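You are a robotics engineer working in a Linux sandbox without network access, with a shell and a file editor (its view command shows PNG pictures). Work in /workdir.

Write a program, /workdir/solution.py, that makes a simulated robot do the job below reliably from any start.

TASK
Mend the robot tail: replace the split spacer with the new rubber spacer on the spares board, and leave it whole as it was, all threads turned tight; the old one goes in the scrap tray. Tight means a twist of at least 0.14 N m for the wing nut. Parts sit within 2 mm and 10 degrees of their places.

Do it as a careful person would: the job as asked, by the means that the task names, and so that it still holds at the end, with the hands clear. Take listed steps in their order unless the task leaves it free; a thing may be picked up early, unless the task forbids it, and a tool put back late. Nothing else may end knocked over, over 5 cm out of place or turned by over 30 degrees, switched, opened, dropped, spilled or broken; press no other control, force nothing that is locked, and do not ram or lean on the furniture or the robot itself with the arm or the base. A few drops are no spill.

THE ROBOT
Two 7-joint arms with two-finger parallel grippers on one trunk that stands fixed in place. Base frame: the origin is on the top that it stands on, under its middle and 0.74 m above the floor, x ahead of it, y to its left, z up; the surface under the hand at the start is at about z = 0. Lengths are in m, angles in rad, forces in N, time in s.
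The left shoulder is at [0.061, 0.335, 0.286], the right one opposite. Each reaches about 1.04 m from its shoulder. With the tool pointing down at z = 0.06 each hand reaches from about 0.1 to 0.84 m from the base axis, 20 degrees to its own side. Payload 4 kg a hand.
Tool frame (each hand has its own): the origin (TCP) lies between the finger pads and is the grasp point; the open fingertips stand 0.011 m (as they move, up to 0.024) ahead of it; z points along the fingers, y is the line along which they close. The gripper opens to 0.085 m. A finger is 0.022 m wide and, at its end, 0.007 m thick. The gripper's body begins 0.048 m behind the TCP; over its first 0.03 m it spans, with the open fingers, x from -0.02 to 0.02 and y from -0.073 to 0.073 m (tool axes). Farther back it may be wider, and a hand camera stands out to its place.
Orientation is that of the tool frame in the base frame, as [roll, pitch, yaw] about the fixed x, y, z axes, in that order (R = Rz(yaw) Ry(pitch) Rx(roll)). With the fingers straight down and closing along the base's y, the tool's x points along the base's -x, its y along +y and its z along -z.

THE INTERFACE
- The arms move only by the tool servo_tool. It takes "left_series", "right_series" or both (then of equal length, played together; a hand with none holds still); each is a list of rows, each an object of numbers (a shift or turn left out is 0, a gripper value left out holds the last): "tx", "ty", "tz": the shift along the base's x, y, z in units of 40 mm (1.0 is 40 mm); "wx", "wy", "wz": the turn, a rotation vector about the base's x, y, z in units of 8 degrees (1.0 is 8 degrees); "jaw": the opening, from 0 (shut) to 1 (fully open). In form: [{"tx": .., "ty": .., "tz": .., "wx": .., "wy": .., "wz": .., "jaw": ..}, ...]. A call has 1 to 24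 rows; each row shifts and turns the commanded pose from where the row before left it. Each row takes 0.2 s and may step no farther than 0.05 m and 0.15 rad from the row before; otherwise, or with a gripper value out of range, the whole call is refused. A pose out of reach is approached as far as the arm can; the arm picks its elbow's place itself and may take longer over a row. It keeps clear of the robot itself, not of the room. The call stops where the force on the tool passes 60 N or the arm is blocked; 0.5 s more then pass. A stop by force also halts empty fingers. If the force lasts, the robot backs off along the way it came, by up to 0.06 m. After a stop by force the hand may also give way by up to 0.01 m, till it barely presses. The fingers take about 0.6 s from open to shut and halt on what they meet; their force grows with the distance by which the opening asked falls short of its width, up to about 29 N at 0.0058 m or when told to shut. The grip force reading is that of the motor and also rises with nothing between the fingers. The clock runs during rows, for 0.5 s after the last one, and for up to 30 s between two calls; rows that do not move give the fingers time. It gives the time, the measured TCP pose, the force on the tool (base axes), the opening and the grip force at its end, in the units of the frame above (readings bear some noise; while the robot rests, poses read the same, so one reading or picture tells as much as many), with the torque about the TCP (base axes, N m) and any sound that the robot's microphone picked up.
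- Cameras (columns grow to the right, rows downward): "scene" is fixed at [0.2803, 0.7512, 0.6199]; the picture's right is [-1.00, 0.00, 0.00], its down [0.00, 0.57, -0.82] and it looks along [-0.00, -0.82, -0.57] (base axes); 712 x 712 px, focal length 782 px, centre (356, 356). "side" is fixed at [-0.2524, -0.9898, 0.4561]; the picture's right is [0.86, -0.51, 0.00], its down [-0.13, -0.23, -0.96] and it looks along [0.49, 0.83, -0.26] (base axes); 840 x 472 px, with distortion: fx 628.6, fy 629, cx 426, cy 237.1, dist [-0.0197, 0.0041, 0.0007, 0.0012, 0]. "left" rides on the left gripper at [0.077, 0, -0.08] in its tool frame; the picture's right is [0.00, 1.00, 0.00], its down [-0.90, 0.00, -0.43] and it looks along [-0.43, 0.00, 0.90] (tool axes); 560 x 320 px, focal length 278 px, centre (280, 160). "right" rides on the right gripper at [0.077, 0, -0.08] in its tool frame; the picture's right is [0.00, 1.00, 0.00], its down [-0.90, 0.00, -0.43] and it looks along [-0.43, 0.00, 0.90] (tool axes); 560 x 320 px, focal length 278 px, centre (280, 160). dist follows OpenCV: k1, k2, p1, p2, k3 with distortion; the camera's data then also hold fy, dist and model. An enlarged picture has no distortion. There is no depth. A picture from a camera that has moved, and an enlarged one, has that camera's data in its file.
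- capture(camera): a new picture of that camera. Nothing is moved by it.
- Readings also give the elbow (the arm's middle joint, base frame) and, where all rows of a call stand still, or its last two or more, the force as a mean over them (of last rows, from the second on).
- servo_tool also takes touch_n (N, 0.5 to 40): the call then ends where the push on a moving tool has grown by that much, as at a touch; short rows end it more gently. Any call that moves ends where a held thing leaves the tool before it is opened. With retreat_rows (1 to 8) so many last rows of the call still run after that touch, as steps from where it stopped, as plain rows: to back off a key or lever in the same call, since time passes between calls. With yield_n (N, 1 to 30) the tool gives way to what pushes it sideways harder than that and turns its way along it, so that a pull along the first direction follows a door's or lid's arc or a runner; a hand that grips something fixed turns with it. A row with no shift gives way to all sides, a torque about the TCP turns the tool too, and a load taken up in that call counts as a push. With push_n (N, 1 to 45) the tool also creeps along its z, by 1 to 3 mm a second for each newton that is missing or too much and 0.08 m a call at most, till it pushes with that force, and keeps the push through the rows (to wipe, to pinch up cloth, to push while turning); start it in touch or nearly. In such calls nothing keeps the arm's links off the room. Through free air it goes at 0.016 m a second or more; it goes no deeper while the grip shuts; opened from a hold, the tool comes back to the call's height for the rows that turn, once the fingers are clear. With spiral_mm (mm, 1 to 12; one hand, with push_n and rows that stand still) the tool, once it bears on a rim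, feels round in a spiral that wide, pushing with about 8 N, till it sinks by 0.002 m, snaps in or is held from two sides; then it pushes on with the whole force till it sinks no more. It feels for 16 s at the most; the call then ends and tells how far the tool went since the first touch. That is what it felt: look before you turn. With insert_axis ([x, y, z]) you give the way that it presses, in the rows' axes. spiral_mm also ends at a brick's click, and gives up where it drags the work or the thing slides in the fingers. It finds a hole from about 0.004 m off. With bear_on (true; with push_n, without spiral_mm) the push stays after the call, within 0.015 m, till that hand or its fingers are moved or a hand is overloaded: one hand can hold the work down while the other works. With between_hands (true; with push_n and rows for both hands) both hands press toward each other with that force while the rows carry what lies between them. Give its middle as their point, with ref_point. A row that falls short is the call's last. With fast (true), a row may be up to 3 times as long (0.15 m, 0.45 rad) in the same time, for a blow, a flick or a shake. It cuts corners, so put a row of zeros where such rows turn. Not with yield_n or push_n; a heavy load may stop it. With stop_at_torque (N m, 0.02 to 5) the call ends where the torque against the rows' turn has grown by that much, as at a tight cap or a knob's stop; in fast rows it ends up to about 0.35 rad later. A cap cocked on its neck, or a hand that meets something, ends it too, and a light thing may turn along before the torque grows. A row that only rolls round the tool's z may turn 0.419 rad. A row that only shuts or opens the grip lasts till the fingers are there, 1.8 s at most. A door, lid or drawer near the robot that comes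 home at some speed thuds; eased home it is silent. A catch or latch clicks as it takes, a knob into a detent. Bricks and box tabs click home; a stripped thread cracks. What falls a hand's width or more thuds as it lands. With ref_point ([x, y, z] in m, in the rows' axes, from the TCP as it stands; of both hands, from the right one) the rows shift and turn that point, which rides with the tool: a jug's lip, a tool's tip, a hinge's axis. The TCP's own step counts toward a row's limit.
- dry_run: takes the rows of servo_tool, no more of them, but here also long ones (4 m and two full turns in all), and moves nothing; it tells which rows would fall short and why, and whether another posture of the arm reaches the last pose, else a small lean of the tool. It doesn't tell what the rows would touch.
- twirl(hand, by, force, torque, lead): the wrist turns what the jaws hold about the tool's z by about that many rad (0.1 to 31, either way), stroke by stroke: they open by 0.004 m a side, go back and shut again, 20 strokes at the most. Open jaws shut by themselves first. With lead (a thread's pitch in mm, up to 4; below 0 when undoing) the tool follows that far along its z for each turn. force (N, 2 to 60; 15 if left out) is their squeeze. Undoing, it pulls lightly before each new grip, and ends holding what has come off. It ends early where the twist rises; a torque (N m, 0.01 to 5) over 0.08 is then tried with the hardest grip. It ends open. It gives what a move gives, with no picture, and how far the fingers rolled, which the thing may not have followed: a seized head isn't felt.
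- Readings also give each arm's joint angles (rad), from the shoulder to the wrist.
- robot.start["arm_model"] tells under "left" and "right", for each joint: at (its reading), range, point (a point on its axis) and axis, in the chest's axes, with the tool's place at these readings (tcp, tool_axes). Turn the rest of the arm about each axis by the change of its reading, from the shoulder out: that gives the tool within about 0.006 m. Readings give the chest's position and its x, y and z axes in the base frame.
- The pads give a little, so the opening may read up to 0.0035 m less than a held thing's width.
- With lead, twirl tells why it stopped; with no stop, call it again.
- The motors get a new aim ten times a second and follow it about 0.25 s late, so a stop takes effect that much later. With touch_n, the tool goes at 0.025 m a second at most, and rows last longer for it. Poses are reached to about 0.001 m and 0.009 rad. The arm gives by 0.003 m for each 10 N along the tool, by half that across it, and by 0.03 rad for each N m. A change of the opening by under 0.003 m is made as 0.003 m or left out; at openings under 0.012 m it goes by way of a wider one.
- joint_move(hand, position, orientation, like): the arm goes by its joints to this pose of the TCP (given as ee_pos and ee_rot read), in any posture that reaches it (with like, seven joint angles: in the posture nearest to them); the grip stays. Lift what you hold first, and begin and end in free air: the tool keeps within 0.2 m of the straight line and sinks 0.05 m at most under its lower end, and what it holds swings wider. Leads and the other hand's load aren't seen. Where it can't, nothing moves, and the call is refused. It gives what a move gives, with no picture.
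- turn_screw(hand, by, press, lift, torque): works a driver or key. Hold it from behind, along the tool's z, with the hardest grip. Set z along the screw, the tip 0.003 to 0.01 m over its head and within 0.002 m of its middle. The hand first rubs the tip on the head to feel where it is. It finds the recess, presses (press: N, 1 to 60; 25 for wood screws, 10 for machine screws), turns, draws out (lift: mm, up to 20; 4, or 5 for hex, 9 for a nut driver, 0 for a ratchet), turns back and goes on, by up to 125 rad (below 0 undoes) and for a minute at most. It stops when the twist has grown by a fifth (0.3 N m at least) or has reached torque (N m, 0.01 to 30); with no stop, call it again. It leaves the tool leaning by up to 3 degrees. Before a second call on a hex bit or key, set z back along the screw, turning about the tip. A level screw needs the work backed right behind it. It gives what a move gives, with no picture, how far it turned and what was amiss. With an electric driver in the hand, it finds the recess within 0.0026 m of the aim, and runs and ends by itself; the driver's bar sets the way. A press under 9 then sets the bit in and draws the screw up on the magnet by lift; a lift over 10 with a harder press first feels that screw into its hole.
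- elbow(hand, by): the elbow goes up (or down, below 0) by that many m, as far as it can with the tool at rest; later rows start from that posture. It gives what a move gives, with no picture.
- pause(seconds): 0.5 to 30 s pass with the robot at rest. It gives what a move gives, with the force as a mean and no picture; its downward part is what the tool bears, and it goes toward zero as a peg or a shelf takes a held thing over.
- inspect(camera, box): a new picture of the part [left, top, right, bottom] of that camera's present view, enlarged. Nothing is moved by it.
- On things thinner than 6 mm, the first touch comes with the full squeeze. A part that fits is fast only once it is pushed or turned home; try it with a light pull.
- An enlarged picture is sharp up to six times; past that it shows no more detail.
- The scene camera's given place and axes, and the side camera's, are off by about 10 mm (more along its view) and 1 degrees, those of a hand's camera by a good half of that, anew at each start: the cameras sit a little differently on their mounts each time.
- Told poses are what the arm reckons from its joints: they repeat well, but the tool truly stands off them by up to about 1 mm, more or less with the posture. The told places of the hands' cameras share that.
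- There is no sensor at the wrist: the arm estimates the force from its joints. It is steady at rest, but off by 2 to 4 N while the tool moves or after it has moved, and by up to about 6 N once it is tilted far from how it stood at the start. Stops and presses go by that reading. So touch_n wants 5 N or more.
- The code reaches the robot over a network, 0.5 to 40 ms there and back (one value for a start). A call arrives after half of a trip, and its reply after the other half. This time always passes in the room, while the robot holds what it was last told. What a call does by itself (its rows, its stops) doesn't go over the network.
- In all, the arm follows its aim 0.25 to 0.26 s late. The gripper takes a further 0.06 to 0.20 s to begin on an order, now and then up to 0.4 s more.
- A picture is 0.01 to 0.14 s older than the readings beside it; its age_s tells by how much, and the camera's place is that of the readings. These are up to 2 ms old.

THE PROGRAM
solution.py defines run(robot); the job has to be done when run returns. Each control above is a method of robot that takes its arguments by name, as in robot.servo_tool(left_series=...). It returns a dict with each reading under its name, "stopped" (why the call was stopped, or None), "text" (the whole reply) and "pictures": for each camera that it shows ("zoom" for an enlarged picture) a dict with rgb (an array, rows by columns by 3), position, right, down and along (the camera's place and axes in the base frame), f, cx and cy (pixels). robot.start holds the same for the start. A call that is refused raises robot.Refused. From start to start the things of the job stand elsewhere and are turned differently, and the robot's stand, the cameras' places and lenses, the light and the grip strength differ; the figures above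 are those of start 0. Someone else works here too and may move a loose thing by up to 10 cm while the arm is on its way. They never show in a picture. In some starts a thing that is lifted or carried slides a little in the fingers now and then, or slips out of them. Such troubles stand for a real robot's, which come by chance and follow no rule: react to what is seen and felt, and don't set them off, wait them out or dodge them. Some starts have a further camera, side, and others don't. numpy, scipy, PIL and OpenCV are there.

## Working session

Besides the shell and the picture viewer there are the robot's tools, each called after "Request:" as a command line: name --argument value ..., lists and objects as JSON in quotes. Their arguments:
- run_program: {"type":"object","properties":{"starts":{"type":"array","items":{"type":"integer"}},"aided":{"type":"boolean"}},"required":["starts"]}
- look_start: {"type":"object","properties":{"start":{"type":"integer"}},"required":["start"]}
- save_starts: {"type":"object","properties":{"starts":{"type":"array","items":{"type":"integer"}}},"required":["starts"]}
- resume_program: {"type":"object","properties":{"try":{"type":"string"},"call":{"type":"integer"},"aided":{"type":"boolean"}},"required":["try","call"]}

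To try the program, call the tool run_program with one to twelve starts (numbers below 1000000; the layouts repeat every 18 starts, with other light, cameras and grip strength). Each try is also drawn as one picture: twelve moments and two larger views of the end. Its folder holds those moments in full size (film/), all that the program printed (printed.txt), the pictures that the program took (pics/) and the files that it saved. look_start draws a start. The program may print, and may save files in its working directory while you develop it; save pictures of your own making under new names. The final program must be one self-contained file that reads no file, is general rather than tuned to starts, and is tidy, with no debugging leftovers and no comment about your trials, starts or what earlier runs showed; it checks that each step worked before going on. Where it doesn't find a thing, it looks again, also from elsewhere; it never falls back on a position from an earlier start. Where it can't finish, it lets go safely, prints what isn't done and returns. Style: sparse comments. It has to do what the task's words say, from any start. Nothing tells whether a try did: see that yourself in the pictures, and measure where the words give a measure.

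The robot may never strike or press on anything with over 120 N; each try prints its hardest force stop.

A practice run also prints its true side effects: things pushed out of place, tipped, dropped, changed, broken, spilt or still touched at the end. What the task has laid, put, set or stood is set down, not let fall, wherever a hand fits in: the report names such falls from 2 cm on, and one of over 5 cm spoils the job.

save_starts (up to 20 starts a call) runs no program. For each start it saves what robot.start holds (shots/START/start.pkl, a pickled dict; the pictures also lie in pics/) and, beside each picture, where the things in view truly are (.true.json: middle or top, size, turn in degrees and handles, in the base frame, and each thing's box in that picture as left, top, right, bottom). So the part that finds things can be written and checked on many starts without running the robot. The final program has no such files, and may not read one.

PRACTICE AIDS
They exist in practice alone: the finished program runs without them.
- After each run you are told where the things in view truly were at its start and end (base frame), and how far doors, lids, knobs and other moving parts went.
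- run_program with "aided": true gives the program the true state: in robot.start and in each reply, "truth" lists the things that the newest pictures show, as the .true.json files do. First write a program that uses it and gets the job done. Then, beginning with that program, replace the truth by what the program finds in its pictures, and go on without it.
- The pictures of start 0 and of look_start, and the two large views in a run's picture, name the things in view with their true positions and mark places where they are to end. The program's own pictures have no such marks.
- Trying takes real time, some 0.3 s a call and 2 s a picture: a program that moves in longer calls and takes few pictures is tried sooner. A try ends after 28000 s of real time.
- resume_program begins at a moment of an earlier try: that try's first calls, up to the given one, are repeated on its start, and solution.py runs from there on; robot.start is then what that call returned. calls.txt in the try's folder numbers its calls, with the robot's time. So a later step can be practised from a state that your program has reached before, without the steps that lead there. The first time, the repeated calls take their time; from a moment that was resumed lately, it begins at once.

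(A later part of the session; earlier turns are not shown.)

```bash
cd /workdir; cat > /tmp/a.py <<'E'
import json,glob,pickle
for s in range(18):
    seen={}
    for f in glob.glob(f'shots/{s}/pics/*.true.json'):
        for t in json.load(open(f))['things']:
            if 'centre' in t: seen[(t['name'],tuple(t['centre']))]=t
    print('---',s)
    for k,t in sorted(seen.items(), key=lambda kv:(kv[1]['centre'][2])):
        print('  ',t['name'],t['centre'],t['size'],t['yaw'],t['tilt'],t['foot_top_z'])
d=pickle.load(open('shots/0/start.pkl','rb'))
for k,v in d.items():
    if k!='pictures': print(k,v)
print({k:list(v.keys()) for k,v in d['pictures'].items()})
E
python3 /tmp/a.py
```

```text
--- 0
   rubber spacer [0.309, 0.318, 0.011] [0.033, 0.033, 0.01] 131.0 27 [-0.004, 0.027]
   scrap tray [0.34, -0.218, 0.015] [0.11, 0.09, 0.03] -103.0 0 [0.0, 0.03]
   tail segment [0.345, -0.012, 0.036] [0.069, 0.056, 0.016] -72.0 0 [0.028, 0.044]
   rubber spacer [0.342, -0.006, 0.049] [0.033, 0.033, 0.01] -72.0 0 [0.044, 0.054]
   tail segment [0.345, -0.012, 0.062] [0.063, 0.05, 0.016] -72.0 0 [0.054, 0.07]
   rubber spacer [0.342, -0.006, 0.075] [0.033, 0.033, 0.01] -72.0 0 [0.07, 0.08]
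   tail stand [0.342, -0.006, 0.088] [0.104, 0.104, 0.177] -72.0 0 [0.0, 0.177]
   tail segment [0.345, -0.012, 0.088] [0.057, 0.044, 0.016] -72.0 0 [0.08, 0.096]
   split spacer [0.342, -0.006, 0.101] [0.033, 0.033, 0.01] -72.0 0 [0.096, 0.106]
   tail segment [0.345, -0.012, 0.113] [0.051, 0.038, 0.016] -72.0 0 [0.105, 0.121]
   rubber spacer [0.342, -0.006, 0.126] [0.033, 0.033, 0.01] -72.0 0 [0.121, 0.131]
   tail leaflet [0.545, 0.079, 0.133] [0.42, 0.193, 0.265] -86.0 0 [0.0, 0.265]
   tail segment [0.345, -0.012, 0.139] [0.045, 0.032, 0.016] -72.0 0 [0.131, 0.147]
   wing nut [0.342, -0.006, 0.157] [0.034, 0.014, 0.015] -72.0 0 [0.149, 0.164]
   tail tip [0.342, -0.006, 0.184] [0.018, 0.018, 0.034] -72.0 0 [0.167, 0.201]
--- 1
   rubber spacer [0.213, 0.305, 0.013] [0.033, 0.033, 0.01] -55.0 0 [0.008, 0.018]
   scrap tray [0.234, -0.218, 0.015] [0.11, 0.09, 0.03] -70.0 0 [0.0, 0.03]
   tail segment [0.213, -0.057, 0.036] [0.069, 0.056, 0.016] -71.0 0 [0.028, 0.044]
   rubber spacer [0.211, -0.051, 0.049] [0.033, 0.033, 0.01] -71.0 0 [0.044, 0.054]
   tail segment [0.213, -0.057, 0.062] [0.063, 0.05, 0.016] -71.0 0 [0.054, 0.07]
   rubber spacer [0.211, -0.051, 0.075] [0.033, 0.033, 0.01] -71.0 0 [0.07, 0.08]
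   tail stand [0.211, -0.051, 0.088] [0.104, 0.104, 0.177] -71.0 0 [0.0, 0.177]
   tail segment [0.213, -0.057, 0.088] [0.057, 0.044, 0.016] -71.0 0 [0.08, 0.096]
   split spacer [0.211, -0.051, 0.101] [0.033, 0.033, 0.01] -71.0 0 [0.096, 0.106]
   tail segment [0.213, -0.057, 0.113] [0.051, 0.038, 0.016] -71.0 0 [0.105, 0.121]
   rubber spacer [0.211, -0.051, 0.126] [0.033, 0.033, 0.01] -71.0 0 [0.121, 0.131]
   tail leaflet [0.451, 0.009, 0.133] [0.42, 0.193, 0.265] -85.0 0 [0.0, 0.265]
   tail segment [0.213, -0.058, 0.139] [0.045, 0.032, 0.016] -71.0 0 [0.131, 0.147]
   wing nut [0.211, -0.051, 0.157] [0.034, 0.014, 0.015] -71.0 0 [0.149, 0.164]
   tail tip [0.211, -0.051, 0.184] [0.018, 0.018, 0.034] -71.0 0 [0.167, 0.201]
--- 2
   rubber spacer [0.214, 0.223, 0.013] [0.033, 0.033, 0.01] 104.0 0 [0.008, 0.018]
   scrap tray [0.239, -0.222, 0.015] [0.11, 0.09, 0.03] -104.0 0 [0.0, 0.03]
   tail segment [0.171, -0.032, 0.036] [0.069, 0.056, 0.016] -115.0 0 [0.028, 0.044]
   rubber spacer [0.174, -0.026, 0.049] [0.033, 0.033, 0.01] -115.0 0 [0.044, 0.054]
   tail segment [0.171, -0.032, 0.062] [0.063, 0.05, 0.016] -115.0 0 [0.054, 0.07]
   rubber spacer [0.174, -0.026, 0.075] [0.033, 0.033, 0.01] -115.0 0 [0.07, 0.08]
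   tail stand [0.174, -0.026, 0.088] [0.104, 0.104, 0.177] -115.0 0 [0.0, 0.177]
   tail segment [0.171, -0.032, 0.088] [0.057, 0.044, 0.016] -115.0 0 [0.08, 0.096]
   split spacer [0.174, -0.026, 0.101] [0.033, 0.033, 0.01] -115.0 0 [0.096, 0.106]
   tail segment [0.171, -0.032, 0.113] [0.051, 0.038, 0.016] -115.0 0 [0.105, 0.121]
   rubber spacer [0.174, -0.026, 0.126] [0.033, 0.033, 0.01] -115.0 0 [0.121, 0.131]
   tail leaflet [0.442, 0.02, 0.133] [0.42, 0.193, 0.265] -96.0 0 [0.0, 0.265]
   tail segment [0.172, -0.032, 0.139] [0.045, 0.032, 0.016] -115.0 0 [0.131, 0.147]
   wing nut [0.174, -0.026, 0.157] [0.034, 0.014, 0.015] -115.0 0 [0.149, 0.164]
   tail tip [0.174, -0.026, 0.184] [0.018, 0.018, 0.034] -115.0 0 [0.167, 0.201]
--- 3
   rubber spacer [0.254, 0.266, 0.01] [0.033, 0.033, 0.01] -6.0 20 [-0.003, 0.023]
   scrap tray [0.253, -0.201, 0.015] [0.11, 0.09, 0.03] -108.0 0 [0.0, 0.03]
   tail segment [0.217, -0.018, 0.036] [0.069, 0.056, 0.016] -54.0 0 [0.028, 0.044]
   rubber spacer [0.213, -0.012, 0.049] [0.033, 0.033, 0.01] -54.0 0 [0.044, 0.054]
   tail segment [0.217, -0.018, 0.062] [0.063, 0.05, 0.016] -54.0 0 [0.054, 0.07]
   rubber spacer [0.213, -0.012, 0.075] [0.033, 0.033, 0.01] -54.0 0 [0.07, 0.08]
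   tail stand [0.213, -0.012, 0.088] [0.104, 0.104, 0.177] -54.0 0 [0.0, 0.177]
   tail segment [0.217, -0.018, 0.088] [0.057, 0.044, 0.016] -54.0 0 [0.08, 0.096]
   split spacer [0.213, -0.012, 0.101] [0.033, 0.033, 0.01] -54.0 0 [0.096, 0.106]
   tail segment [0.217, -0.018, 0.113] [0.051, 0.038, 0.016] -54.0 0 [0.105, 0.121]
   rubber spacer [0.213, -0.012, 0.126] [0.033, 0.033, 0.01] -54.0 0 [0.121, 0.131]
   tail leaflet [0.501, 0.092, 0.133] [0.42, 0.193, 0.265] -96.0 0 [0.0, 0.265]
   tail segment [0.217, -0.018, 0.139] [0.045, 0.032, 0.016] -54.0 0 [0.131, 0.147]
   wing nut [0.213, -0.012, 0.157] [0.034, 0.014, 0.015] -54.0 0 [0.149, 0.164]
   tail tip [0.213, -0.012, 0.184] [0.018, 0.018, 0.034] -54.0 0 [0.167, 0.201]
--- 4
   rubber spacer [0.208, 0.138, 0.013] [0.033, 0.033, 0.01] 30.0 0 [0.008, 0.018]
   scrap tray [0.214, -0.354, 0.015] [0.11, 0.09, 0.03] -114.0 0 [0.0, 0.03]
   tail segment [0.198, -0.075, 0.036] [0.069, 0.056, 0.016] 180.0 0 [0.028, 0.044]
   rubber spacer [0.205, -0.075, 0.049] [0.033, 0.033, 0.01] 180.0 0 [0.044, 0.054]
   tail segment [0.198, -0.075, 0.062] [0.063, 0.05, 0.016] 180.0 0 [0.054, 0.07]
   rubber spacer [0.205, -0.075, 0.075] [0.033, 0.033, 0.01] 180.0 0 [0.07, 0.08]
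   tail stand [0.205, -0.075, 0.088] [0.104, 0.104, 0.177] 180.0 0 [0.0, 0.177]
   tail segment [0.198, -0.075, 0.088] [0.057, 0.044, 0.016] 180.0 0 [0.08, 0.096]
   split spacer [0.205, -0.075, 0.101] [0.033, 0.033, 0.01] 180.0 0 [0.096, 0.106]
   tail segment [0.198, -0.075, 0.113] [0.051, 0.038, 0.016] 180.0 0 [0.105, 0.121]
   rubber spacer [0.205, -0.075, 0.126] [0.033, 0.033, 0.01] 180.0 0 [0.121, 0.131]
   tail leaflet [0.434, -0.121, 0.133] [0.42, 0.193, 0.265] -93.0 0 [0.0, 0.265]
   tail segment [0.198, -0.075, 0.139] [0.045, 0.032, 0.016] 180.0 0 [0.131, 0.147]
   wing nut [0.205, -0.075, 0.157] [0.034, 0.014, 0.015] 180.0 0 [0.149, 0.164]
   tail tip [0.205, -0.075, 0.184] [0.018, 0.018, 0.034] 180.0 0 [0.167, 0.201]
--- 5
   spares board [0.296, 0.276, 0.004] [0.1, 0.1, 0.008] -73.0 0 [0.0, 0.008]
   rubber spacer [0.337, 0.286, 0.013] [0.033, 0.033, 0.01] 116.0 0 [0.008, 0.018]
   tail segment [0.267, -0.027, 0.036] [0.069, 0.056, 0.016] -114.0 0 [0.028, 0.044]
   rubber spacer [0.27, -0.021, 0.049] [0.033, 0.033, 0.01] -114.0 0 [0.044, 0.054]
   tail segment [0.267, -0.027, 0.062] [0.063, 0.05, 0.016] -114.0 0 [0.054, 0.07]
   rubber spacer [0.27, -0.021, 0.075] [0.033, 0.033, 0.01] -114.0 0 [0.07, 0.08]
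   tail stand [0.27, -0.021, 0.088] [0.104, 0.104, 0.177] -114.0 0 [0.0, 0.177]
   tail segment [0.267, -0.027, 0.088] [0.057, 0.044, 0.016] -114.0 0 [0.08, 0.096]
   split spacer [0.27, -0.021, 0.101] [0.033, 0.033, 0.01] -114.0 0 [0.096, 0.106]
   tail segment [0.267, -0.027, 0.113] [0.051, 0.038, 0.016] -114.0 0 [0.105, 0.121]
   rubber spacer [0.27, -0.021, 0.126] [0.033, 0.033, 0.01] -114.0 0 [0.121, 0.131]
   tail leaflet [0.494, -0.015, 0.133] [0.42, 0.193, 0.265] -87.0 0 [0.0, 0.265]
   tail segment [0.268, -0.027, 0.139] [0.045, 0.032, 0.016] -114.0 0 [0.131, 0.147]
   wing nut [0.27, -0.021, 0.157] [0.034, 0.014, 0.015] -114.0 0 [0.149, 0.164]
   tail tip [0.27, -0.021, 0.184] [0.018, 0.018, 0.034] -114.0 0 [0.167, 0.201]
--- 6
   rubber spacer [0.324, 0.198, 0.013] [0.033, 0.033, 0.01] 162.0 0 [0.008, 0.018]
   scrap tray [0.294, -0.354, 0.015] [0.11, 0.09, 0.03] -107.0 0 [0.0, 0.03]
   tail segment [0.284, -0.138, 0.036] [0.069, 0.056, 0.016] -84.0 0 [0.028, 0.044]
   rubber spacer [0.283, -0.132, 0.049] [0.033, 0.033, 0.01] -84.0 0 [0.044, 0.054]
   tail segment [0.284, -0.138, 0.062] [0.063, 0.05, 0.016] -84.0 0 [0.054, 0.07]
   rubber spacer [0.283, -0.132, 0.075] [0.033, 0.033, 0.01] -84.0 0 [0.07, 0.08]
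   tail stand [0.283, -0.132, 0.088] [0.104, 0.104, 0.177] -84.0 0 [0.0, 0.177]
   tail segment [0.284, -0.138, 0.088] [0.057, 0.044, 0.016] -84.0 0 [0.08, 0.096]
   split spacer [0.283, -0.132, 0.101] [0.033, 0.033, 0.01] -84.0 0 [0.096, 0.106]
   tail segment [0.284, -0.138, 0.113] [0.051, 0.038, 0.016] -84.0 0 [0.105, 0.121]
   rubber spacer [0.283, -0.132, 0.126] [0.033, 0.033, 0.01] -84.0 0 [0.121, 0.131]
   tail leaflet [0.481, -0.105, 0.133] [0.42, 0.193, 0.265] -86.0 0 [0.0, 0.265]
   tail segment [0.284, -0.138, 0.139] [0.045, 0.032, 0.016] -84.0 0 [0.131, 0.147]
   wing nut [0.283, -0.132, 0.157] [0.034, 0.014, 0.015] -84.0 0 [0.149, 0.164]
   tail tip [0.283, -0.132, 0.184] [0.018, 0.018, 0.034] -84.0 0 [0.167, 0.201]
--- 7
   spares board [0.418, 0.234, 0.004] [0.1, 0.1, 0.008] -78.0 0 [0.0, 0.008]
   rubber spacer [0.364, 0.232, 0.012] [0.033, 0.033, 0.01] 27.0 30 [-0.002, 0.026]
   tail segment [0.419, 0.069, 0.036] [0.069, 0.056, 0.016] -119.0 0 [0.028, 0.044]
   rubber spacer [0.422, 0.074, 0.049] [0.033, 0.033, 0.01] -119.0 0 [0.044, 0.054]
   tail segment [0.419, 0.069, 0.062] [0.063, 0.05, 0.016] -119.0 0 [0.054, 0.07]
   rubber spacer [0.422, 0.074, 0.075] [0.033, 0.033, 0.01] -119.0 0 [0.07, 0.08]
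   tail stand [0.422, 0.074, 0.088] [0.104, 0.104, 0.177] -119.0 0 [0.0, 0.177]
   tail segment [0.419, 0.069, 0.088] [0.057, 0.044, 0.016] -119.0 0 [0.08, 0.096]
   split spacer [0.422, 0.074, 0.101] [0.033, 0.033, 0.01] -119.0 0 [0.096, 0.106]
   tail segment [0.419, 0.069, 0.113] [0.051, 0.038, 0.016] -119.0 0 [0.105, 0.121]
   rubber spacer [0.422, 0.074, 0.126] [0.033, 0.033, 0.01] -119.0 0 [0.121, 0.131]
   tail leaflet [0.627, -0.04, 0.133] [0.42, 0.193, 0.265] -90.0 0 [0.0, 0.265]
   tail segment [0.419, 0.069, 0.139] [0.045, 0.032, 0.016] -119.0 0 [0.131, 0.147]
   wing nut [0.422, 0.074, 0.157] [0.034, 0.014, 0.015] -119.0 0 [0.149, 0.164]
   tail tip [0.422, 0.074, 0.184] [0.018, 0.018, 0.034] -119.0 0 [0.167, 0.201]
--- 8
   rubber spacer [0.358, 0.27, 0.013] [0.033, 0.033, 0.01] 41.0 0 [0.008, 0.018]
   scrap tray [0.361, -0.22, 0.015] [0.11, 0.09, 0.03] -114.0 0 [0.0, 0.03]
   tail segment [0.21, -0.145, 0.036] [0.069, 0.056, 0.016] -113.0 0 [0.028, 0.044]
   rubber spacer [0.213, -0.139, 0.049] [0.033, 0.033, 0.01] -113.0 0 [0.044, 0.054]
   tail segment [0.21, -0.145, 0.062] [0.063, 0.05, 0.016] -113.0 0 [0.054, 0.07]
   rubber spacer [0.213, -0.139, 0.075] [0.033, 0.033, 0.01] -113.0 0 [0.07, 0.08]
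   tail stand [0.213, -0.139, 0.088] [0.104, 0.104, 0.177] -113.0 0 [0.0, 0.177]
   tail segment [0.21, -0.145, 0.088] [0.057, 0.044, 0.016] -113.0 0 [0.08, 0.096]
   split spacer [0.213, -0.139, 0.101] [0.033, 0.033, 0.01] -113.0 0 [0.096, 0.106]
   tail segment [0.21, -0.145, 0.113] [0.051, 0.038, 0.016] -113.0 0 [0.105, 0.121]
   rubber spacer [0.213, -0.139, 0.126] [0.033, 0.033, 0.01] -113.0 0 [0.121, 0.131]
   tail leaflet [0.596, -0.031, 0.133] [0.42, 0.193, 0.265] -83.0 0 [0.0, 0.265]
   tail segment [0.21, -0.145, 0.139] [0.045, 0.032, 0.016] -113.0 0 [0.131, 0.147]
   wing nut [0.213, -0.139, 0.157] [0.034, 0.014, 0.015] -113.0 0 [0.149, 0.164]
   tail tip [0.213, -0.139, 0.184] [0.018, 0.018, 0.034] -113.0 0 [0.167, 0.201]
--- 9
   rubber spacer [0.357, 0.238, 0.013] [0.033, 0.033, 0.01] -18.0 0 [0.008, 0.018]
   scrap tray [0.343, -0.249, 0.015] [0.11, 0.09, 0.03] -94.0 0 [0.0, 0.03]
   tail segment [0.4, -0.017, 0.036] [0.069, 0.056, 0.016] -106.0 0 [0.028, 0.044]
   rubber spacer [0.402, -0.01, 0.049] [0.033, 0.033, 0.01] -106.0 0 [0.044, 0.054]
   tail segment [0.4, -0.017, 0.062] [0.063, 0.05, 0.016] -106.0 0 [0.054, 0.07]
   rubber spacer [0.402, -0.01, 0.075] [0.033, 0.033, 0.01] -106.0 0 [0.07, 0.08]
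   tail stand [0.402, -0.01, 0.088] [0.104, 0.104, 0.177] -106.0 0 [0.0, 0.177]
   tail segment [0.4, -0.017, 0.088] [0.057, 0.044, 0.016] -106.0 0 [0.08, 0.096]
   split spacer [0.402, -0.01, 0.101] [0.033, 0.033, 0.01] -106.0 0 [0.096, 0.106]
   tail segment [0.4, -0.017, 0.113] [0.051, 0.038, 0.016] -106.0 0 [0.105, 0.121]
   rubber spacer [0.402, -0.01, 0.126] [0.033, 0.033, 0.01] -106.0 0 [0.121, 0.131]
   tail leaflet [0.584, 0.033, 0.133] [0.42, 0.193, 0.265] -89.0 0 [0.0, 0.265]
   tail segment [0.401, -0.017, 0.139] [0.045, 0.032, 0.016] -106.0 0 [0.131, 0.147]
   wing nut [0.402, -0.01, 0.157] [0.034, 0.014, 0.015] -106.0 0 [0.149, 0.164]
   tail tip [0.402, -0.01, 0.184] [0.018, 0.018, 0.034] -106.0 0 [0.167, 0.201]
--- 10
   rubber spacer [0.392, 0.264, 0.012] [0.033, 0.033, 0.01] 129.0 30 [-0.004, 0.028]
   scrap tray [0.357, -0.261, 0.015] [0.11, 0.09, 0.03] -109.0 0 [0.0, 0.03]
   tail segment [0.365, -0.046, 0.036] [0.069, 0.056, 0.016] -9.0 0 [0.028, 0.044]
   rubber spacer [0.358, -0.045, 0.049] [0.033, 0.033, 0.01] -9.0 0 [0.044, 0.054]
   tail segment [0.365, -0.046, 0.062] [0.063, 0.05, 0.016] -9.0 0 [0.054, 0.07]
   rubber spacer [0.358, -0.045, 0.075] [0.033, 0.033, 0.01] -9.0 0 [0.07, 0.08]
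   tail stand [0.358, -0.045, 0.088] [0.104, 0.104, 0.177] -9.0 0 [0.0, 0.177]
   tail segment [0.365, -0.046, 0.088] [0.057, 0.044, 0.016] -9.0 0 [0.08, 0.096]
   split spacer [0.358, -0.045, 0.101] [0.033, 0.033, 0.01] -9.0 0 [0.096, 0.106]
   tail segment [0.365, -0.046, 0.113] [0.051, 0.038, 0.016] -9.0 0 [0.105, 0.121]
   rubber spacer [0.358, -0.045, 0.126] [0.033, 0.033, 0.01] -9.0 0 [0.121, 0.131]
   tail leaflet [0.569, -0.005, 0.133] [0.42, 0.193, 0.265] -86.0 0 [0.0, 0.265]
   tail segment [0.365, -0.045, 0.139] [0.045, 0.032, 0.016] -9.0 0 [0.131, 0.147]
   wing nut [0.358, -0.045, 0.157] [0.034, 0.014, 0.015] -9.0 0 [0.149, 0.164]
   tail tip [0.358, -0.045, 0.184] [0.018, 0.018, 0.034] -9.0 0 [0.167, 0.201]
--- 11
   rubber spacer [0.349, 0.316, 0.011] [0.033, 0.033, 0.01] 60.0 23 [-0.001, 0.022]
   scrap tray [0.319, -0.117, 0.015] [0.11, 0.09, 0.03] -125.0 0 [0.0, 0.03]
   tail segment [0.291, 0.111, 0.036] [0.069, 0.056, 0.016] -93.0 0 [0.028, 0.044]
   rubber spacer [0.292, 0.117, 0.049] [0.033, 0.033, 0.01] -93.0 0 [0.044, 0.054]
   tail segment [0.291, 0.111, 0.062] [0.063, 0.05, 0.016] -93.0 0 [0.054, 0.07]
   rubber spacer [0.292, 0.117, 0.075] [0.033, 0.033, 0.01] -93.0 0 [0.07, 0.08]
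   tail stand [0.292, 0.117, 0.088] [0.104, 0.104, 0.177] -93.0 0 [0.0, 0.177]
   tail segment [0.291, 0.111, 0.088] [0.057, 0.044, 0.016] -93.0 0 [0.08, 0.096]
   split spacer [0.292, 0.117, 0.101] [0.033, 0.033, 0.01] -93.0 0 [0.096, 0.106]
   tail segment [0.291, 0.111, 0.113] [0.051, 0.038, 0.016] -93.0 0 [0.105, 0.121]
   rubber spacer [0.292, 0.117, 0.126] [0.033, 0.033, 0.01] -93.0 0 [0.121, 0.131]
   tail leaflet [0.515, 0.029, 0.133] [0.42, 0.193, 0.265] -86.0 0 [0.0, 0.265]
   tail segment [0.291, 0.111, 0.139] [0.045, 0.032, 0.016] -93.0 0 [0.131, 0.147]
   wing nut [0.292, 0.117, 0.157] [0.034, 0.014, 0.015] -93.0 0 [0.149, 0.164]
   tail tip [0.292, 0.117, 0.184] [0.018, 0.018, 0.034] -93.0 0 [0.167, 0.201]
--- 12
   rubber spacer [0.3, 0.294, 0.013] [0.033, 0.033, 0.01] -78.0 0 [0.008, 0.018]
   scrap tray [0.346, -0.18, 0.015] [0.11, 0.09, 0.03] -56.0 0 [0.0, 0.03]
   tail segment [0.272, 0.03, 0.036] [0.069, 0.056, 0.016] -127.0 0 [0.028, 0.044]
   rubber spacer [0.276, 0.035, 0.049] [0.033, 0.033, 0.01] -127.0 0 [0.044, 0.054]
   tail segment [0.272, 0.03, 0.062] [0.063, 0.05, 0.016] -127.0 0 [0.054, 0.07]
   rubber spacer [0.276, 0.035, 0.075] [0.033, 0.033, 0.01] -127.0 0 [0.07, 0.08]
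   tail stand [0.276, 0.035, 0.088] [0.104, 0.104, 0.177] -127.0 0 [0.0, 0.177]
   tail segment [0.272, 0.03, 0.088] [0.057, 0.044, 0.016] -127.0 0 [0.08, 0.096]
   split spacer [0.276, 0.035, 0.101] [0.033, 0.033, 0.01] -127.0 0 [0.096, 0.106]
   tail segment [0.272, 0.03, 0.113] [0.051, 0.038, 0.016] -127.0 0 [0.105, 0.121]
   rubber spacer [0.276, 0.035, 0.126] [0.033, 0.033, 0.01] -127.0 0 [0.121, 0.131]
   tail leaflet [0.481, 0.132, 0.133] [0.42, 0.193, 0.265] -90.0 0 [0.0, 0.265]
   tail segment [0.272, 0.03, 0.139] [0.045, 0.032, 0.016] -127.0 0 [0.131, 0.147]
   wing nut [0.276, 0.035, 0.157] [0.034, 0.014, 0.015] -127.0 0 [0.149, 0.164]
   tail tip [0.276, 0.035, 0.184] [0.018, 0.018, 0.034] -127.0 0 [0.167, 0.201]
--- 13
   spares board [0.237, 0.204, 0.004] [0.1, 0.1, 0.008] -64.0 0 [0.0, 0.008]
   rubber spacer [0.214, 0.171, 0.013] [0.033, 0.033, 0.01] -17.0 0 [0.008, 0.018]
   scrap tray [0.211, -0.225, 0.015] [0.11, 0.09, 0.03] -105.0 0 [0.0, 0.03]
   tail segment [0.259, -0.063, 0.036] [0.069, 0.056, 0.016] -125.0 0 [0.028, 0.044]
   rubber spacer [0.263, -0.058, 0.049] [0.033, 0.033, 0.01] -125.0 0 [0.044, 0.054]
   tail segment [0.259, -0.063, 0.062] [0.063, 0.05, 0.016] -125.0 0 [0.054, 0.07]
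   rubber spacer [0.263, -0.058, 0.075] [0.033, 0.033, 0.01] -125.0 0 [0.07, 0.08]
   tail stand [0.263, -0.058, 0.088] [0.104, 0.104, 0.177] -125.0 0 [0.0, 0.177]
   tail segment [0.259, -0.063, 0.088] [0.057, 0.044, 0.016] -125.0 0 [0.08, 0.096]
   split spacer [0.263, -0.058, 0.101] [0.033, 0.033, 0.01] -125.0 0 [0.096, 0.106]
   tail segment [0.259, -0.063, 0.113] [0.051, 0.038, 0.016] -125.0 0 [0.105, 0.121]
   rubber spacer [0.263, -0.058, 0.126] [0.033, 0.033, 0.01] -125.0 0 [0.121, 0.131]
   tail leaflet [0.481, 0.012, 0.133] [0.42, 0.193, 0.265] -89.0 0 [0.0, 0.265]
   tail segment [0.259, -0.064, 0.139] [0.045, 0.032, 0.016] -125.0 0 [0.131, 0.147]
   wing nut [0.263, -0.058, 0.157] [0.034, 0.014, 0.015] -125.0 0 [0.149, 0.164]
   tail tip [0.263, -0.058, 0.184] [0.018, 0.018, 0.034] -125.0 0 [0.167, 0.201]
--- 14
   rubber spacer [0.315, 0.329, 0.011] [0.033, 0.033, 0.01] 52.0 28 [-0.002, 0.025]
   scrap tray [0.323, -0.197, 0.015] [0.11, 0.09, 0.03] -69.0 0 [0.0, 0.03]
   tail segment [0.349, 0.005, 0.036] [0.069, 0.056, 0.016] -152.0 0 [0.028, 0.044]
   rubber spacer [0.354, 0.008, 0.049] [0.033, 0.033, 0.01] -152.0 0 [0.044, 0.054]
   tail segment [0.349, 0.005, 0.062] [0.063, 0.05, 0.016] -152.0 0 [0.054, 0.07]
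   rubber spacer [0.354, 0.008, 0.075] [0.033, 0.033, 0.01] -152.0 0 [0.07, 0.08]
   tail stand [0.354, 0.008, 0.088] [0.104, 0.104, 0.177] -152.0 0 [0.0, 0.177]
   tail segment [0.349, 0.005, 0.088] [0.057, 0.044, 0.016] -152.0 0 [0.08, 0.096]
   split spacer [0.354, 0.008, 0.101] [0.033, 0.033, 0.01] -152.0 0 [0.096, 0.106]
   tail segment [0.349, 0.005, 0.113] [0.051, 0.038, 0.016] -152.0 0 [0.105, 0.121]
   rubber spacer [0.354, 0.008, 0.126] [0.033, 0.033, 0.01] -152.0 0 [0.121, 0.131]
   tail leaflet [0.565, -0.02, 0.133] [0.42, 0.193, 0.265] -93.0 0 [0.0, 0.265]
   tail segment [0.349, 0.004, 0.139] [0.045, 0.032, 0.016] -152.0 0 [0.131, 0.147]
   wing nut [0.354, 0.008, 0.157] [0.034, 0.014, 0.015] -152.0 0 [0.149, 0.164]
   tail tip [0.354, 0.008, 0.184] [0.018, 0.018, 0.034] -152.0 0 [0.167, 0.201]
--- 15
   spares board [0.377, 0.235, 0.004] [0.1, 0.1, 0.008] -94.0 0 [0.0, 0.008]
   rubber spacer [0.414, 0.175, 0.01] [0.033, 0.033, 0.01] 161.0 23 [-0.002, 0.023]
   scrap tray [0.422, -0.298, 0.015] [0.11, 0.09, 0.03] -122.0 0 [0.0, 0.03]
   tail segment [0.412, -0.106, 0.036] [0.069, 0.056, 0.016] -148.0 0 [0.028, 0.044]
   tail segment [0.412, -0.106, 0.062] [0.063, 0.05, 0.016] -148.0 0 [0.054, 0.07]
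   rubber spacer [0.417, -0.102, 0.075] [0.033, 0.033, 0.01] -148.0 0 [0.07, 0.08]
   tail stand [0.417, -0.102, 0.088] [0.104, 0.104, 0.177] -148.0 0 [0.0, 0.177]
   tail segment [0.412, -0.106, 0.088] [0.057, 0.044, 0.016] -148.0 0 [0.08, 0.096]
   split spacer [0.417, -0.102, 0.101] [0.033, 0.033, 0.01] -148.0 0 [0.096, 0.106]
   tail segment [0.412, -0.106, 0.113] [0.051, 0.038, 0.016] -148.0 0 [0.105, 0.121]
   rubber spacer [0.417, -0.102, 0.126] [0.033, 0.033, 0.01] -148.0 0 [0.121, 0.131]
   tail leaflet [0.611, 0.001, 0.133] [0.42, 0.193, 0.265] -90.0 0 [0.0, 0.265]
   tail segment [0.412, -0.106, 0.139] [0.045, 0.032, 0.016] -148.0 0 [0.131, 0.147]
   wing nut [0.417, -0.102, 0.157] [0.034, 0.014, 0.015] -148.0 0 [0.149, 0.164]
   tail tip [0.417, -0.102, 0.184] [0.018, 0.018, 0.034] -148.0 0 [0.167, 0.201]
--- 16
   rubber spacer [0.227, 0.181, 0.013] [0.033, 0.033, 0.01] 173.0 0 [0.008, 0.018]
   scrap tray [0.273, -0.315, 0.015] [0.11, 0.09, 0.03] -124.0 0 [0.0, 0.03]
   tail segment [0.284, -0.1, 0.036] [0.069, 0.056, 0.016] -74.0 0 [0.028, 0.044]
   rubber spacer [0.283, -0.094, 0.049] [0.033, 0.033, 0.01] -74.0 0 [0.044, 0.054]
   tail segment [0.284, -0.1, 0.062] [0.063, 0.05, 0.016] -74.0 0 [0.054, 0.07]
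   rubber spacer [0.283, -0.094, 0.075] [0.033, 0.033, 0.01] -74.0 0 [0.07, 0.08]
   tail stand [0.283, -0.094, 0.088] [0.104, 0.104, 0.177] -74.0 0 [0.0, 0.177]
   tail segment [0.284, -0.1, 0.088] [0.057, 0.044, 0.016] -74.0 0 [0.08, 0.096]
   split spacer [0.283, -0.094, 0.101] [0.033, 0.033, 0.01] -74.0 0 [0.096, 0.106]
   tail segment [0.284, -0.1, 0.113] [0.051, 0.038, 0.016] -74.0 0 [0.105, 0.121]
   rubber spacer [0.283, -0.094, 0.126] [0.033, 0.033, 0.01] -74.0 0 [0.121, 0.131]
   tail leaflet [0.483, -0.078, 0.133] [0.42, 0.193, 0.265] -91.0 0 [0.0, 0.265]
   tail segment [0.285, -0.101, 0.139] [0.045, 0.032, 0.016] -74.0 0 [0.131, 0.147]
   wing nut [0.283, -0.094, 0.157] [0.034, 0.014, 0.015] -74.0 0 [0.149, 0.164]
   tail tip [0.283, -0.094, 0.184] [0.018, 0.018, 0.034] -74.0 0 [0.167, 0.201]
--- 17
   spares board [0.372, 0.279, 0.004] [0.1, 0.1, 0.008] -86.0 0 [0.0, 0.008]
   rubber spacer [0.39, 0.317, 0.013] [0.033, 0.033, 0.01] -120.0 0 [0.008, 0.018]
   scrap tray [0.3, -0.15, 0.015] [0.11, 0.09, 0.03] -91.0 0 [0.0, 0.03]
   tail segment [0.335, 0.051, 0.036] [0.069, 0.056, 0.016] -71.0 0 [0.028, 0.044]
   rubber spacer [0.333, 0.057, 0.049] [0.033, 0.033, 0.01] -71.0 0 [0.044, 0.054]
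   tail segment [0.335, 0.051, 0.062] [0.063, 0.05, 0.016] -71.0 0 [0.054, 0.07]
   rubber spacer [0.333, 0.057, 0.075] [0.033, 0.033, 0.01] -71.0 0 [0.07, 0.08]
   tail stand [0.333, 0.057, 0.088] [0.104, 0.104, 0.177] -71.0 0 [0.0, 0.177]
   tail segment [0.335, 0.051, 0.088] [0.057, 0.044, 0.016] -71.0 0 [0.08, 0.096]
   split spacer [0.333, 0.057, 0.101] [0.033, 0.033, 0.01] -71.0 0 [0.096, 0.106]
   tail segment [0.335, 0.051, 0.113] [0.051, 0.038, 0.016] -71.0 0 [0.105, 0.121]
   rubber spacer [0.333, 0.057, 0.126] [0.033, 0.033, 0.01] -71.0 0 [0.121, 0.131]
   tail leaflet [0.585, 0.03, 0.133] [0.42, 0.193, 0.265] -90.0 0 [0.0, 0.265]
   tail segment [0.335, 0.051, 0.139] [0.045, 0.032, 0.016] -71.0 0 [0.131, 0.147]
   wing nut [0.333, 0.057, 0.157] [0.034, 0.014, 0.015] -71.0 0 [0.149, 0.164]
   tail tip [0.333, 0.057, 0.184] [0.018, 0.018, 0.034] -71.0 0 [0.167, 0.201]
stopped None
text time_s: 0.0
left_ee_pos: [0.3528, 0.1306, 0.3676]
left_ee_rot: [-3.141, 0.0, -3.142]
left_contact_force: [0.0, 0.0, 0.0]
left_moment: [0.0, 0.0, 0.0]
left_grip_width: 0.0851
left_finger_force: 0.1
left_joint angles: [0.208, 0.12, -0.443, 1.548, 0.052, 1.485, 2.489]
left_elbow: [0.1081, 0.3259, 0.7042]
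right_ee_pos: [0.4115, -0.2048, 0.3355]
right_ee_rot: [3.14, 0.002, 3.14]
right_contact_force: [0.0, 0.0, 0.0]
right_moment: [0.0, 0.0, 0.0]
right_grip_width: 0.0851
right_finger_force: 0.1
right_joint angles: [-0.497, 0.318, -1.124, 1.576, 0.288, 1.428, 2.492]
right_elbow: [0.1661, -0.398, 0.6871]
chest position: [0.0001, 0.0001, 0.286]
chest axes: [[1.0, 0.0, 0.0], [0.0, 1.0, 0.0], [0.0, 0.0, 1.0]]
time_s 0.0
left_ee_pos [0.3528, 0.1306, 0.3676]
left_ee_rot [-3.141, 0.0, -3.142]
left_contact_force [0.0, 0.0, 0.0]
left_moment [0.0, 0.0, 0.0]
left_grip_width 0.0851
left_finger_force 0.1
left_joint angles [0.208, 0.12, -0.443, 1.548, 0.052, 1.485, 2.489]
left_elbow [0.1081, 0.3259, 0.7042]
right_ee_pos [0.4115, -0.2048, 0.3355]
right_ee_rot [3.14, 0.002, 3.14]
right_contact_force [0.0, 0.0, 0.0]
right_moment [0.0, 0.0, 0.0]
right_grip_width 0.0851
right_finger_force 0.1
right_joint angles [-0.497, 0.318, -1.124, 1.576, 0.288, 1.428, 2.492]
right_elbow [0.1661, -0.398, 0.6871]
chest position [0.0001, 0.0001, 0.286]
chest axes [[1.0, 0.0, 0.0], [0.0, 1.0, 0.0], [0.0, 0.0, 1.0]]
arm_model {'left': {'at': [0.20839, 0.12078, -0.44244, 1.54828, 0.05184, 1.48458, 2.48901], 'range': [[-3.05433, 3.05433], [-2.19911, 2.19911], [-3.05433, 3.05433], [0.03491, 2.53073], [-3.05433, 3.05433], [-2.04204, 2.04204], [-3.05433, 3.05433]], 'point': [[0.06, 0.33, -0.1283], [0.0611, 0.3353, 0.0], [0.0872, 0.3363, 0.2089], [0.1082, 0.3259, 0.4181], [0.2693, 0.1948, 0.4004], [0.3531, 0.1306, 0.3912], [0.3529, 0.1305, 0.2237]], 'axis': [[0.0, 0.0, -1.0], [0.2068, 0.9784, 0.0], [0.1179, -0.0249, 0.9927], [0.6028, 0.7963, -0.0516], [0.7916, -0.6049, -0.0865], [0.6071, 0.7946, 0.0001], [-0.0003, 0.0004, -1.0]], 'slides': [False, False, False, False, False, False, False], 'tcp': [0.3529, 0.1306, 0.0817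], 'tool_axes': [[-1.0, -0.0001, 0.0003], [-0.0001, 1.0, 0.0004], [-0.0003, 0.0004, -1.0]]}, 'right': {'at': [-0.49794, 0.31748, -1.12364, 1.57673, 0.2885, 1.4275, 2.49285], 'range': [[-3.05433, 3.05433], [-2.19911, 2.19911], [-3.05433, 3.05433], [0.03491, 2.53073], [-3.05433, 3.05433], [-2.04204, 2.04204], [-3.05433, 3.05433]], 'point': [[0.06, -0.33, -0.1283], [0.0574, -0.3347, 0.0], [0.1121, -0.3717, 0.1999], [0.1663, -0.398, 0.4016], [0.3275, -0.2686, 0.374], [0.4111, -0.2053, 0.3591], [0.4113, -0.2049, 0.1917]], 'axis': [[0.0, 0.0, 1.0], [0.4777, 0.8785, 0.0], [-0.2743, 0.1491, -0.95], [-0.546, 0.7891, 0.2815], [-0.79, -0.5968, 0.1407], [-0.6028, 0.7979, -0.0001], [-0.0018, -0.0012, 1.0]], 'slides': [False, False, False, False, False, False, False], 'tcp': [0.4115, -0.2048, 0.0496], 'tool_axes': [[-1.0, 0.0017, -0.0018], [0.0017, 1.0, 0.0012], [0.0018, 0.0012, -1.0]]}}
{'scene': ['position', 'right', 'down', 'along', 'f', 'cx', 'cy', 'age_s', 'rgb'], 'right': ['position', 'right', 'down', 'along', 'f', 'cx', 'cy', 'age_s', 'rgb'], 'left': ['position', 'right', 'down', 'along', 'f', 'cx', 'cy', 'age_s', 'rgb'], 'side': ['position', 'right', 'down', 'along', 'f', 'cx', 'cy', 'fy', 'dist', 'model', 'age_s', 'rgb']}
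```

```bash
cd /workdir; cat > /tmp/b.py <<'E'
from PIL import Image
import pickle
for cam,(w,h),n in (('scene',(475,475),4),('left',(560,320),3),('right',(560,320),3)):
    rows=(18+n-1)//n
    im=Image.new('RGB',(w*n,h*rows))
    for s in range(18):
        d=pickle.load(open(f'shots/{s}/start.pkl','rb'))
        p=Image.fromarray(d['pictures'][cam]['rgb'])
        print(cam,s,p.size,list(d['pictures']), d['pictures'][cam]['position'], d['pictures'][cam]['f'])
        im.paste(p.resize((w,h)),((s%n)*w,(s//n)*h))
    im.save(f'/tmp/all_{cam}.png')
E
python3 /tmp/b.py
```

```text
scene 0 (712, 712) ['scene', 'right', 'left', 'side'] [0.2803 0.7512 0.6199] 782.0
scene 1 (712, 712) ['scene', 'right', 'left', 'side'] [-0.2685 -0.5379  0.5976] 960.5
scene 2 (712, 712) ['scene', 'right', 'left', 'side'] [-0.1259 -0.3961  0.8391] 743.9
scene 3 (712, 712) ['scene', 'right', 'left', 'side'] [-0.6246 -0.7401  0.5369] 978.1
scene 4 (712, 712) ['scene', 'right', 'left', 'side'] [ 0.3036 -1.6609  0.6065] 978.1
scene 5 (712, 712) ['scene', 'right', 'left', 'side'] [-0.2001  0.4675  0.7252] 797.9
scene 6 (712, 712) ['scene', 'right', 'left', 'side'] [0.4602 0.6699 0.3873] 796.1
scene 7 (712, 712) ['scene', 'right', 'left', 'side'] [0.0234 0.3896 0.8385] 764.8
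scene 8 (712, 712) ['scene', 'right', 'left', 'side'] [-0.2255  0.3596  0.8016] 913.6
scene 9 (712, 712) ['scene', 'right', 'left', 'side'] [0.1248 0.6289 0.6456] 809.1
scene 10 (712, 712) ['scene', 'right', 'left', 'side'] [-0.3026 -1.0141  0.3759] 978.1
scene 11 (712, 712) ['scene', 'right', 'left', 'side'] [0.0455 0.969  1.0277] 978.1
scene 12 (712, 712) ['scene', 'right', 'left', 'side'] [-0.4481 -0.6905  0.7992] 978.1
scene 13 (712, 712) ['scene', 'right', 'left', 'side'] [-0.0058 -1.1515  0.3713] 978.1
scene 14 (712, 712) ['scene', 'right', 'left', 'side'] [0.124  0.6893 0.7   ] 801.0
scene 15 (712, 712) ['scene', 'right', 'left', 'side'] [ 0.3891 -0.7518  0.6633] 807.4
scene 16 (712, 712) ['scene', 'right', 'left', 'side'] [-0.0805  0.3971  0.7644] 778.9
scene 17 (712, 712) ['scene', 'right', 'left', 'side'] [-0.0308 -1.0092  0.3986] 978.1
left 0 (560, 320) ['scene', 'right', 'left', 'side'] [0.2754 0.1305 0.4476] 278.3
left 1 (560, 320) ['scene', 'right', 'left', 'side'] [0.2915 0.0746 0.4915] 278.3
left 2 (560, 320) ['scene', 'right', 'left', 'side'] [0.2796 0.1193 0.4541] 278.3
left 3 (560, 320) ['scene', 'right', 'left', 'side'] [0.2652 0.1579 0.471 ] 278.3
left 4 (560, 320) ['scene', 'right', 'left', 'side'] [ 0.3818 -0.0375  0.4539] 278.3
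left 5 (560, 320) ['scene', 'right', 'left', 'side'] [0.3538 0.1607 0.4299] 278.3
left 6 (560, 320) ['scene', 'right', 'left', 'side'] [0.4678 0.0112 0.415 ] 278.3
left 7 (560, 320) ['scene', 'right', 'left', 'side'] [0.3006 0.2632 0.4537] 278.3
left 8 (560, 320) ['scene', 'right', 'left', 'side'] [ 0.3827 -0.0033  0.48  ] 278.3
left 9 (560, 320) ['scene', 'right', 'left', 'side'] [0.2839 0.1072 0.4375] 278.3
left 10 (560, 320) ['scene', 'right', 'left', 'side'] [0.3448 0.182  0.4337] 278.3
left 11 (560, 320) ['scene', 'right', 'left', 'side'] [0.3661 0.4439 0.4122] 278.3
left 12 (560, 320) ['scene', 'right', 'left', 'side'] [0.4026 0.255  0.4051] 278.3
left 13 (560, 320) ['scene', 'right', 'left', 'side'] [0.2897 0.0878 0.4653] 278.3
left 14 (560, 320) ['scene', 'right', 'left', 'side'] [0.342  0.1894 0.3984] 278.3
left 15 (560, 320) ['scene', 'right', 'left', 'side'] [0.4612 0.0758 0.3987] 278.3
left 16 (560, 320) ['scene', 'right', 'left', 'side'] [0.3809 0.0434 0.4496] 278.3
left 17 (560, 320) ['scene', 'right', 'left', 'side'] [0.354  0.3305 0.4132] 278.3
right 0 (560, 320) ['scene', 'right', 'left', 'side'] [ 0.3343 -0.2041  0.415 ] 278.3
right 1 (560, 320) ['scene', 'right', 'left', 'side'] [ 0.3291 -0.2166  0.4604] 278.3
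right 2 (560, 320) ['scene', 'right', 'left', 'side'] [ 0.3431 -0.1878  0.4461] 278.3
right 3 (560, 320) ['scene', 'right', 'left', 'side'] [ 0.2732 -0.1384  0.4755] 278.3
right 4 (560, 320) ['scene', 'right', 'left', 'side'] [ 0.3073 -0.4336  0.4772] 278.3
right 5 (560, 320) ['scene', 'right', 'left', 'side'] [ 0.347  -0.1796  0.457 ] 278.3
right 6 (560, 320) ['scene', 'right', 'left', 'side'] [ 0.3139 -0.4482  0.4264] 278.3
right 7 (560, 320) ['scene', 'right', 'left', 'side'] [ 0.3616 -0.1375  0.4311] 278.3
right 8 (560, 320) ['scene', 'right', 'left', 'side'] [ 0.3377 -0.47    0.3846] 278.3
right 9 (560, 320) ['scene', 'right', 'left', 'side'] [ 0.3277 -0.2196  0.4621] 278.3
right 10 (560, 320) ['scene', 'right', 'left', 'side'] [ 0.3329 -0.208   0.4217] 278.3
right 11 (560, 320) ['scene', 'right', 'left', 'side'] [ 0.2976 -0.0334  0.4388] 278.3
right 12 (560, 320) ['scene', 'right', 'left', 'side'] [ 0.3559 -0.1538  0.4159] 278.3
right 13 (560, 320) ['scene', 'right', 'left', 'side'] [ 0.3002 -0.2641  0.4664] 278.3
right 14 (560, 320) ['scene', 'right', 'left', 'side'] [ 0.3472 -0.1745  0.3853] 278.3
right 15 (560, 320) ['scene', 'right', 'left', 'side'] [ 0.2357 -0.2087  0.478 ] 278.3
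right 16 (560, 320) ['scene', 'right', 'left', 'side'] [ 0.3008 -0.2633  0.431 ] 278.3
right 17 (560, 320) ['scene', 'right', 'left', 'side'] [ 0.3606 -0.141   0.3873] 278.3
```

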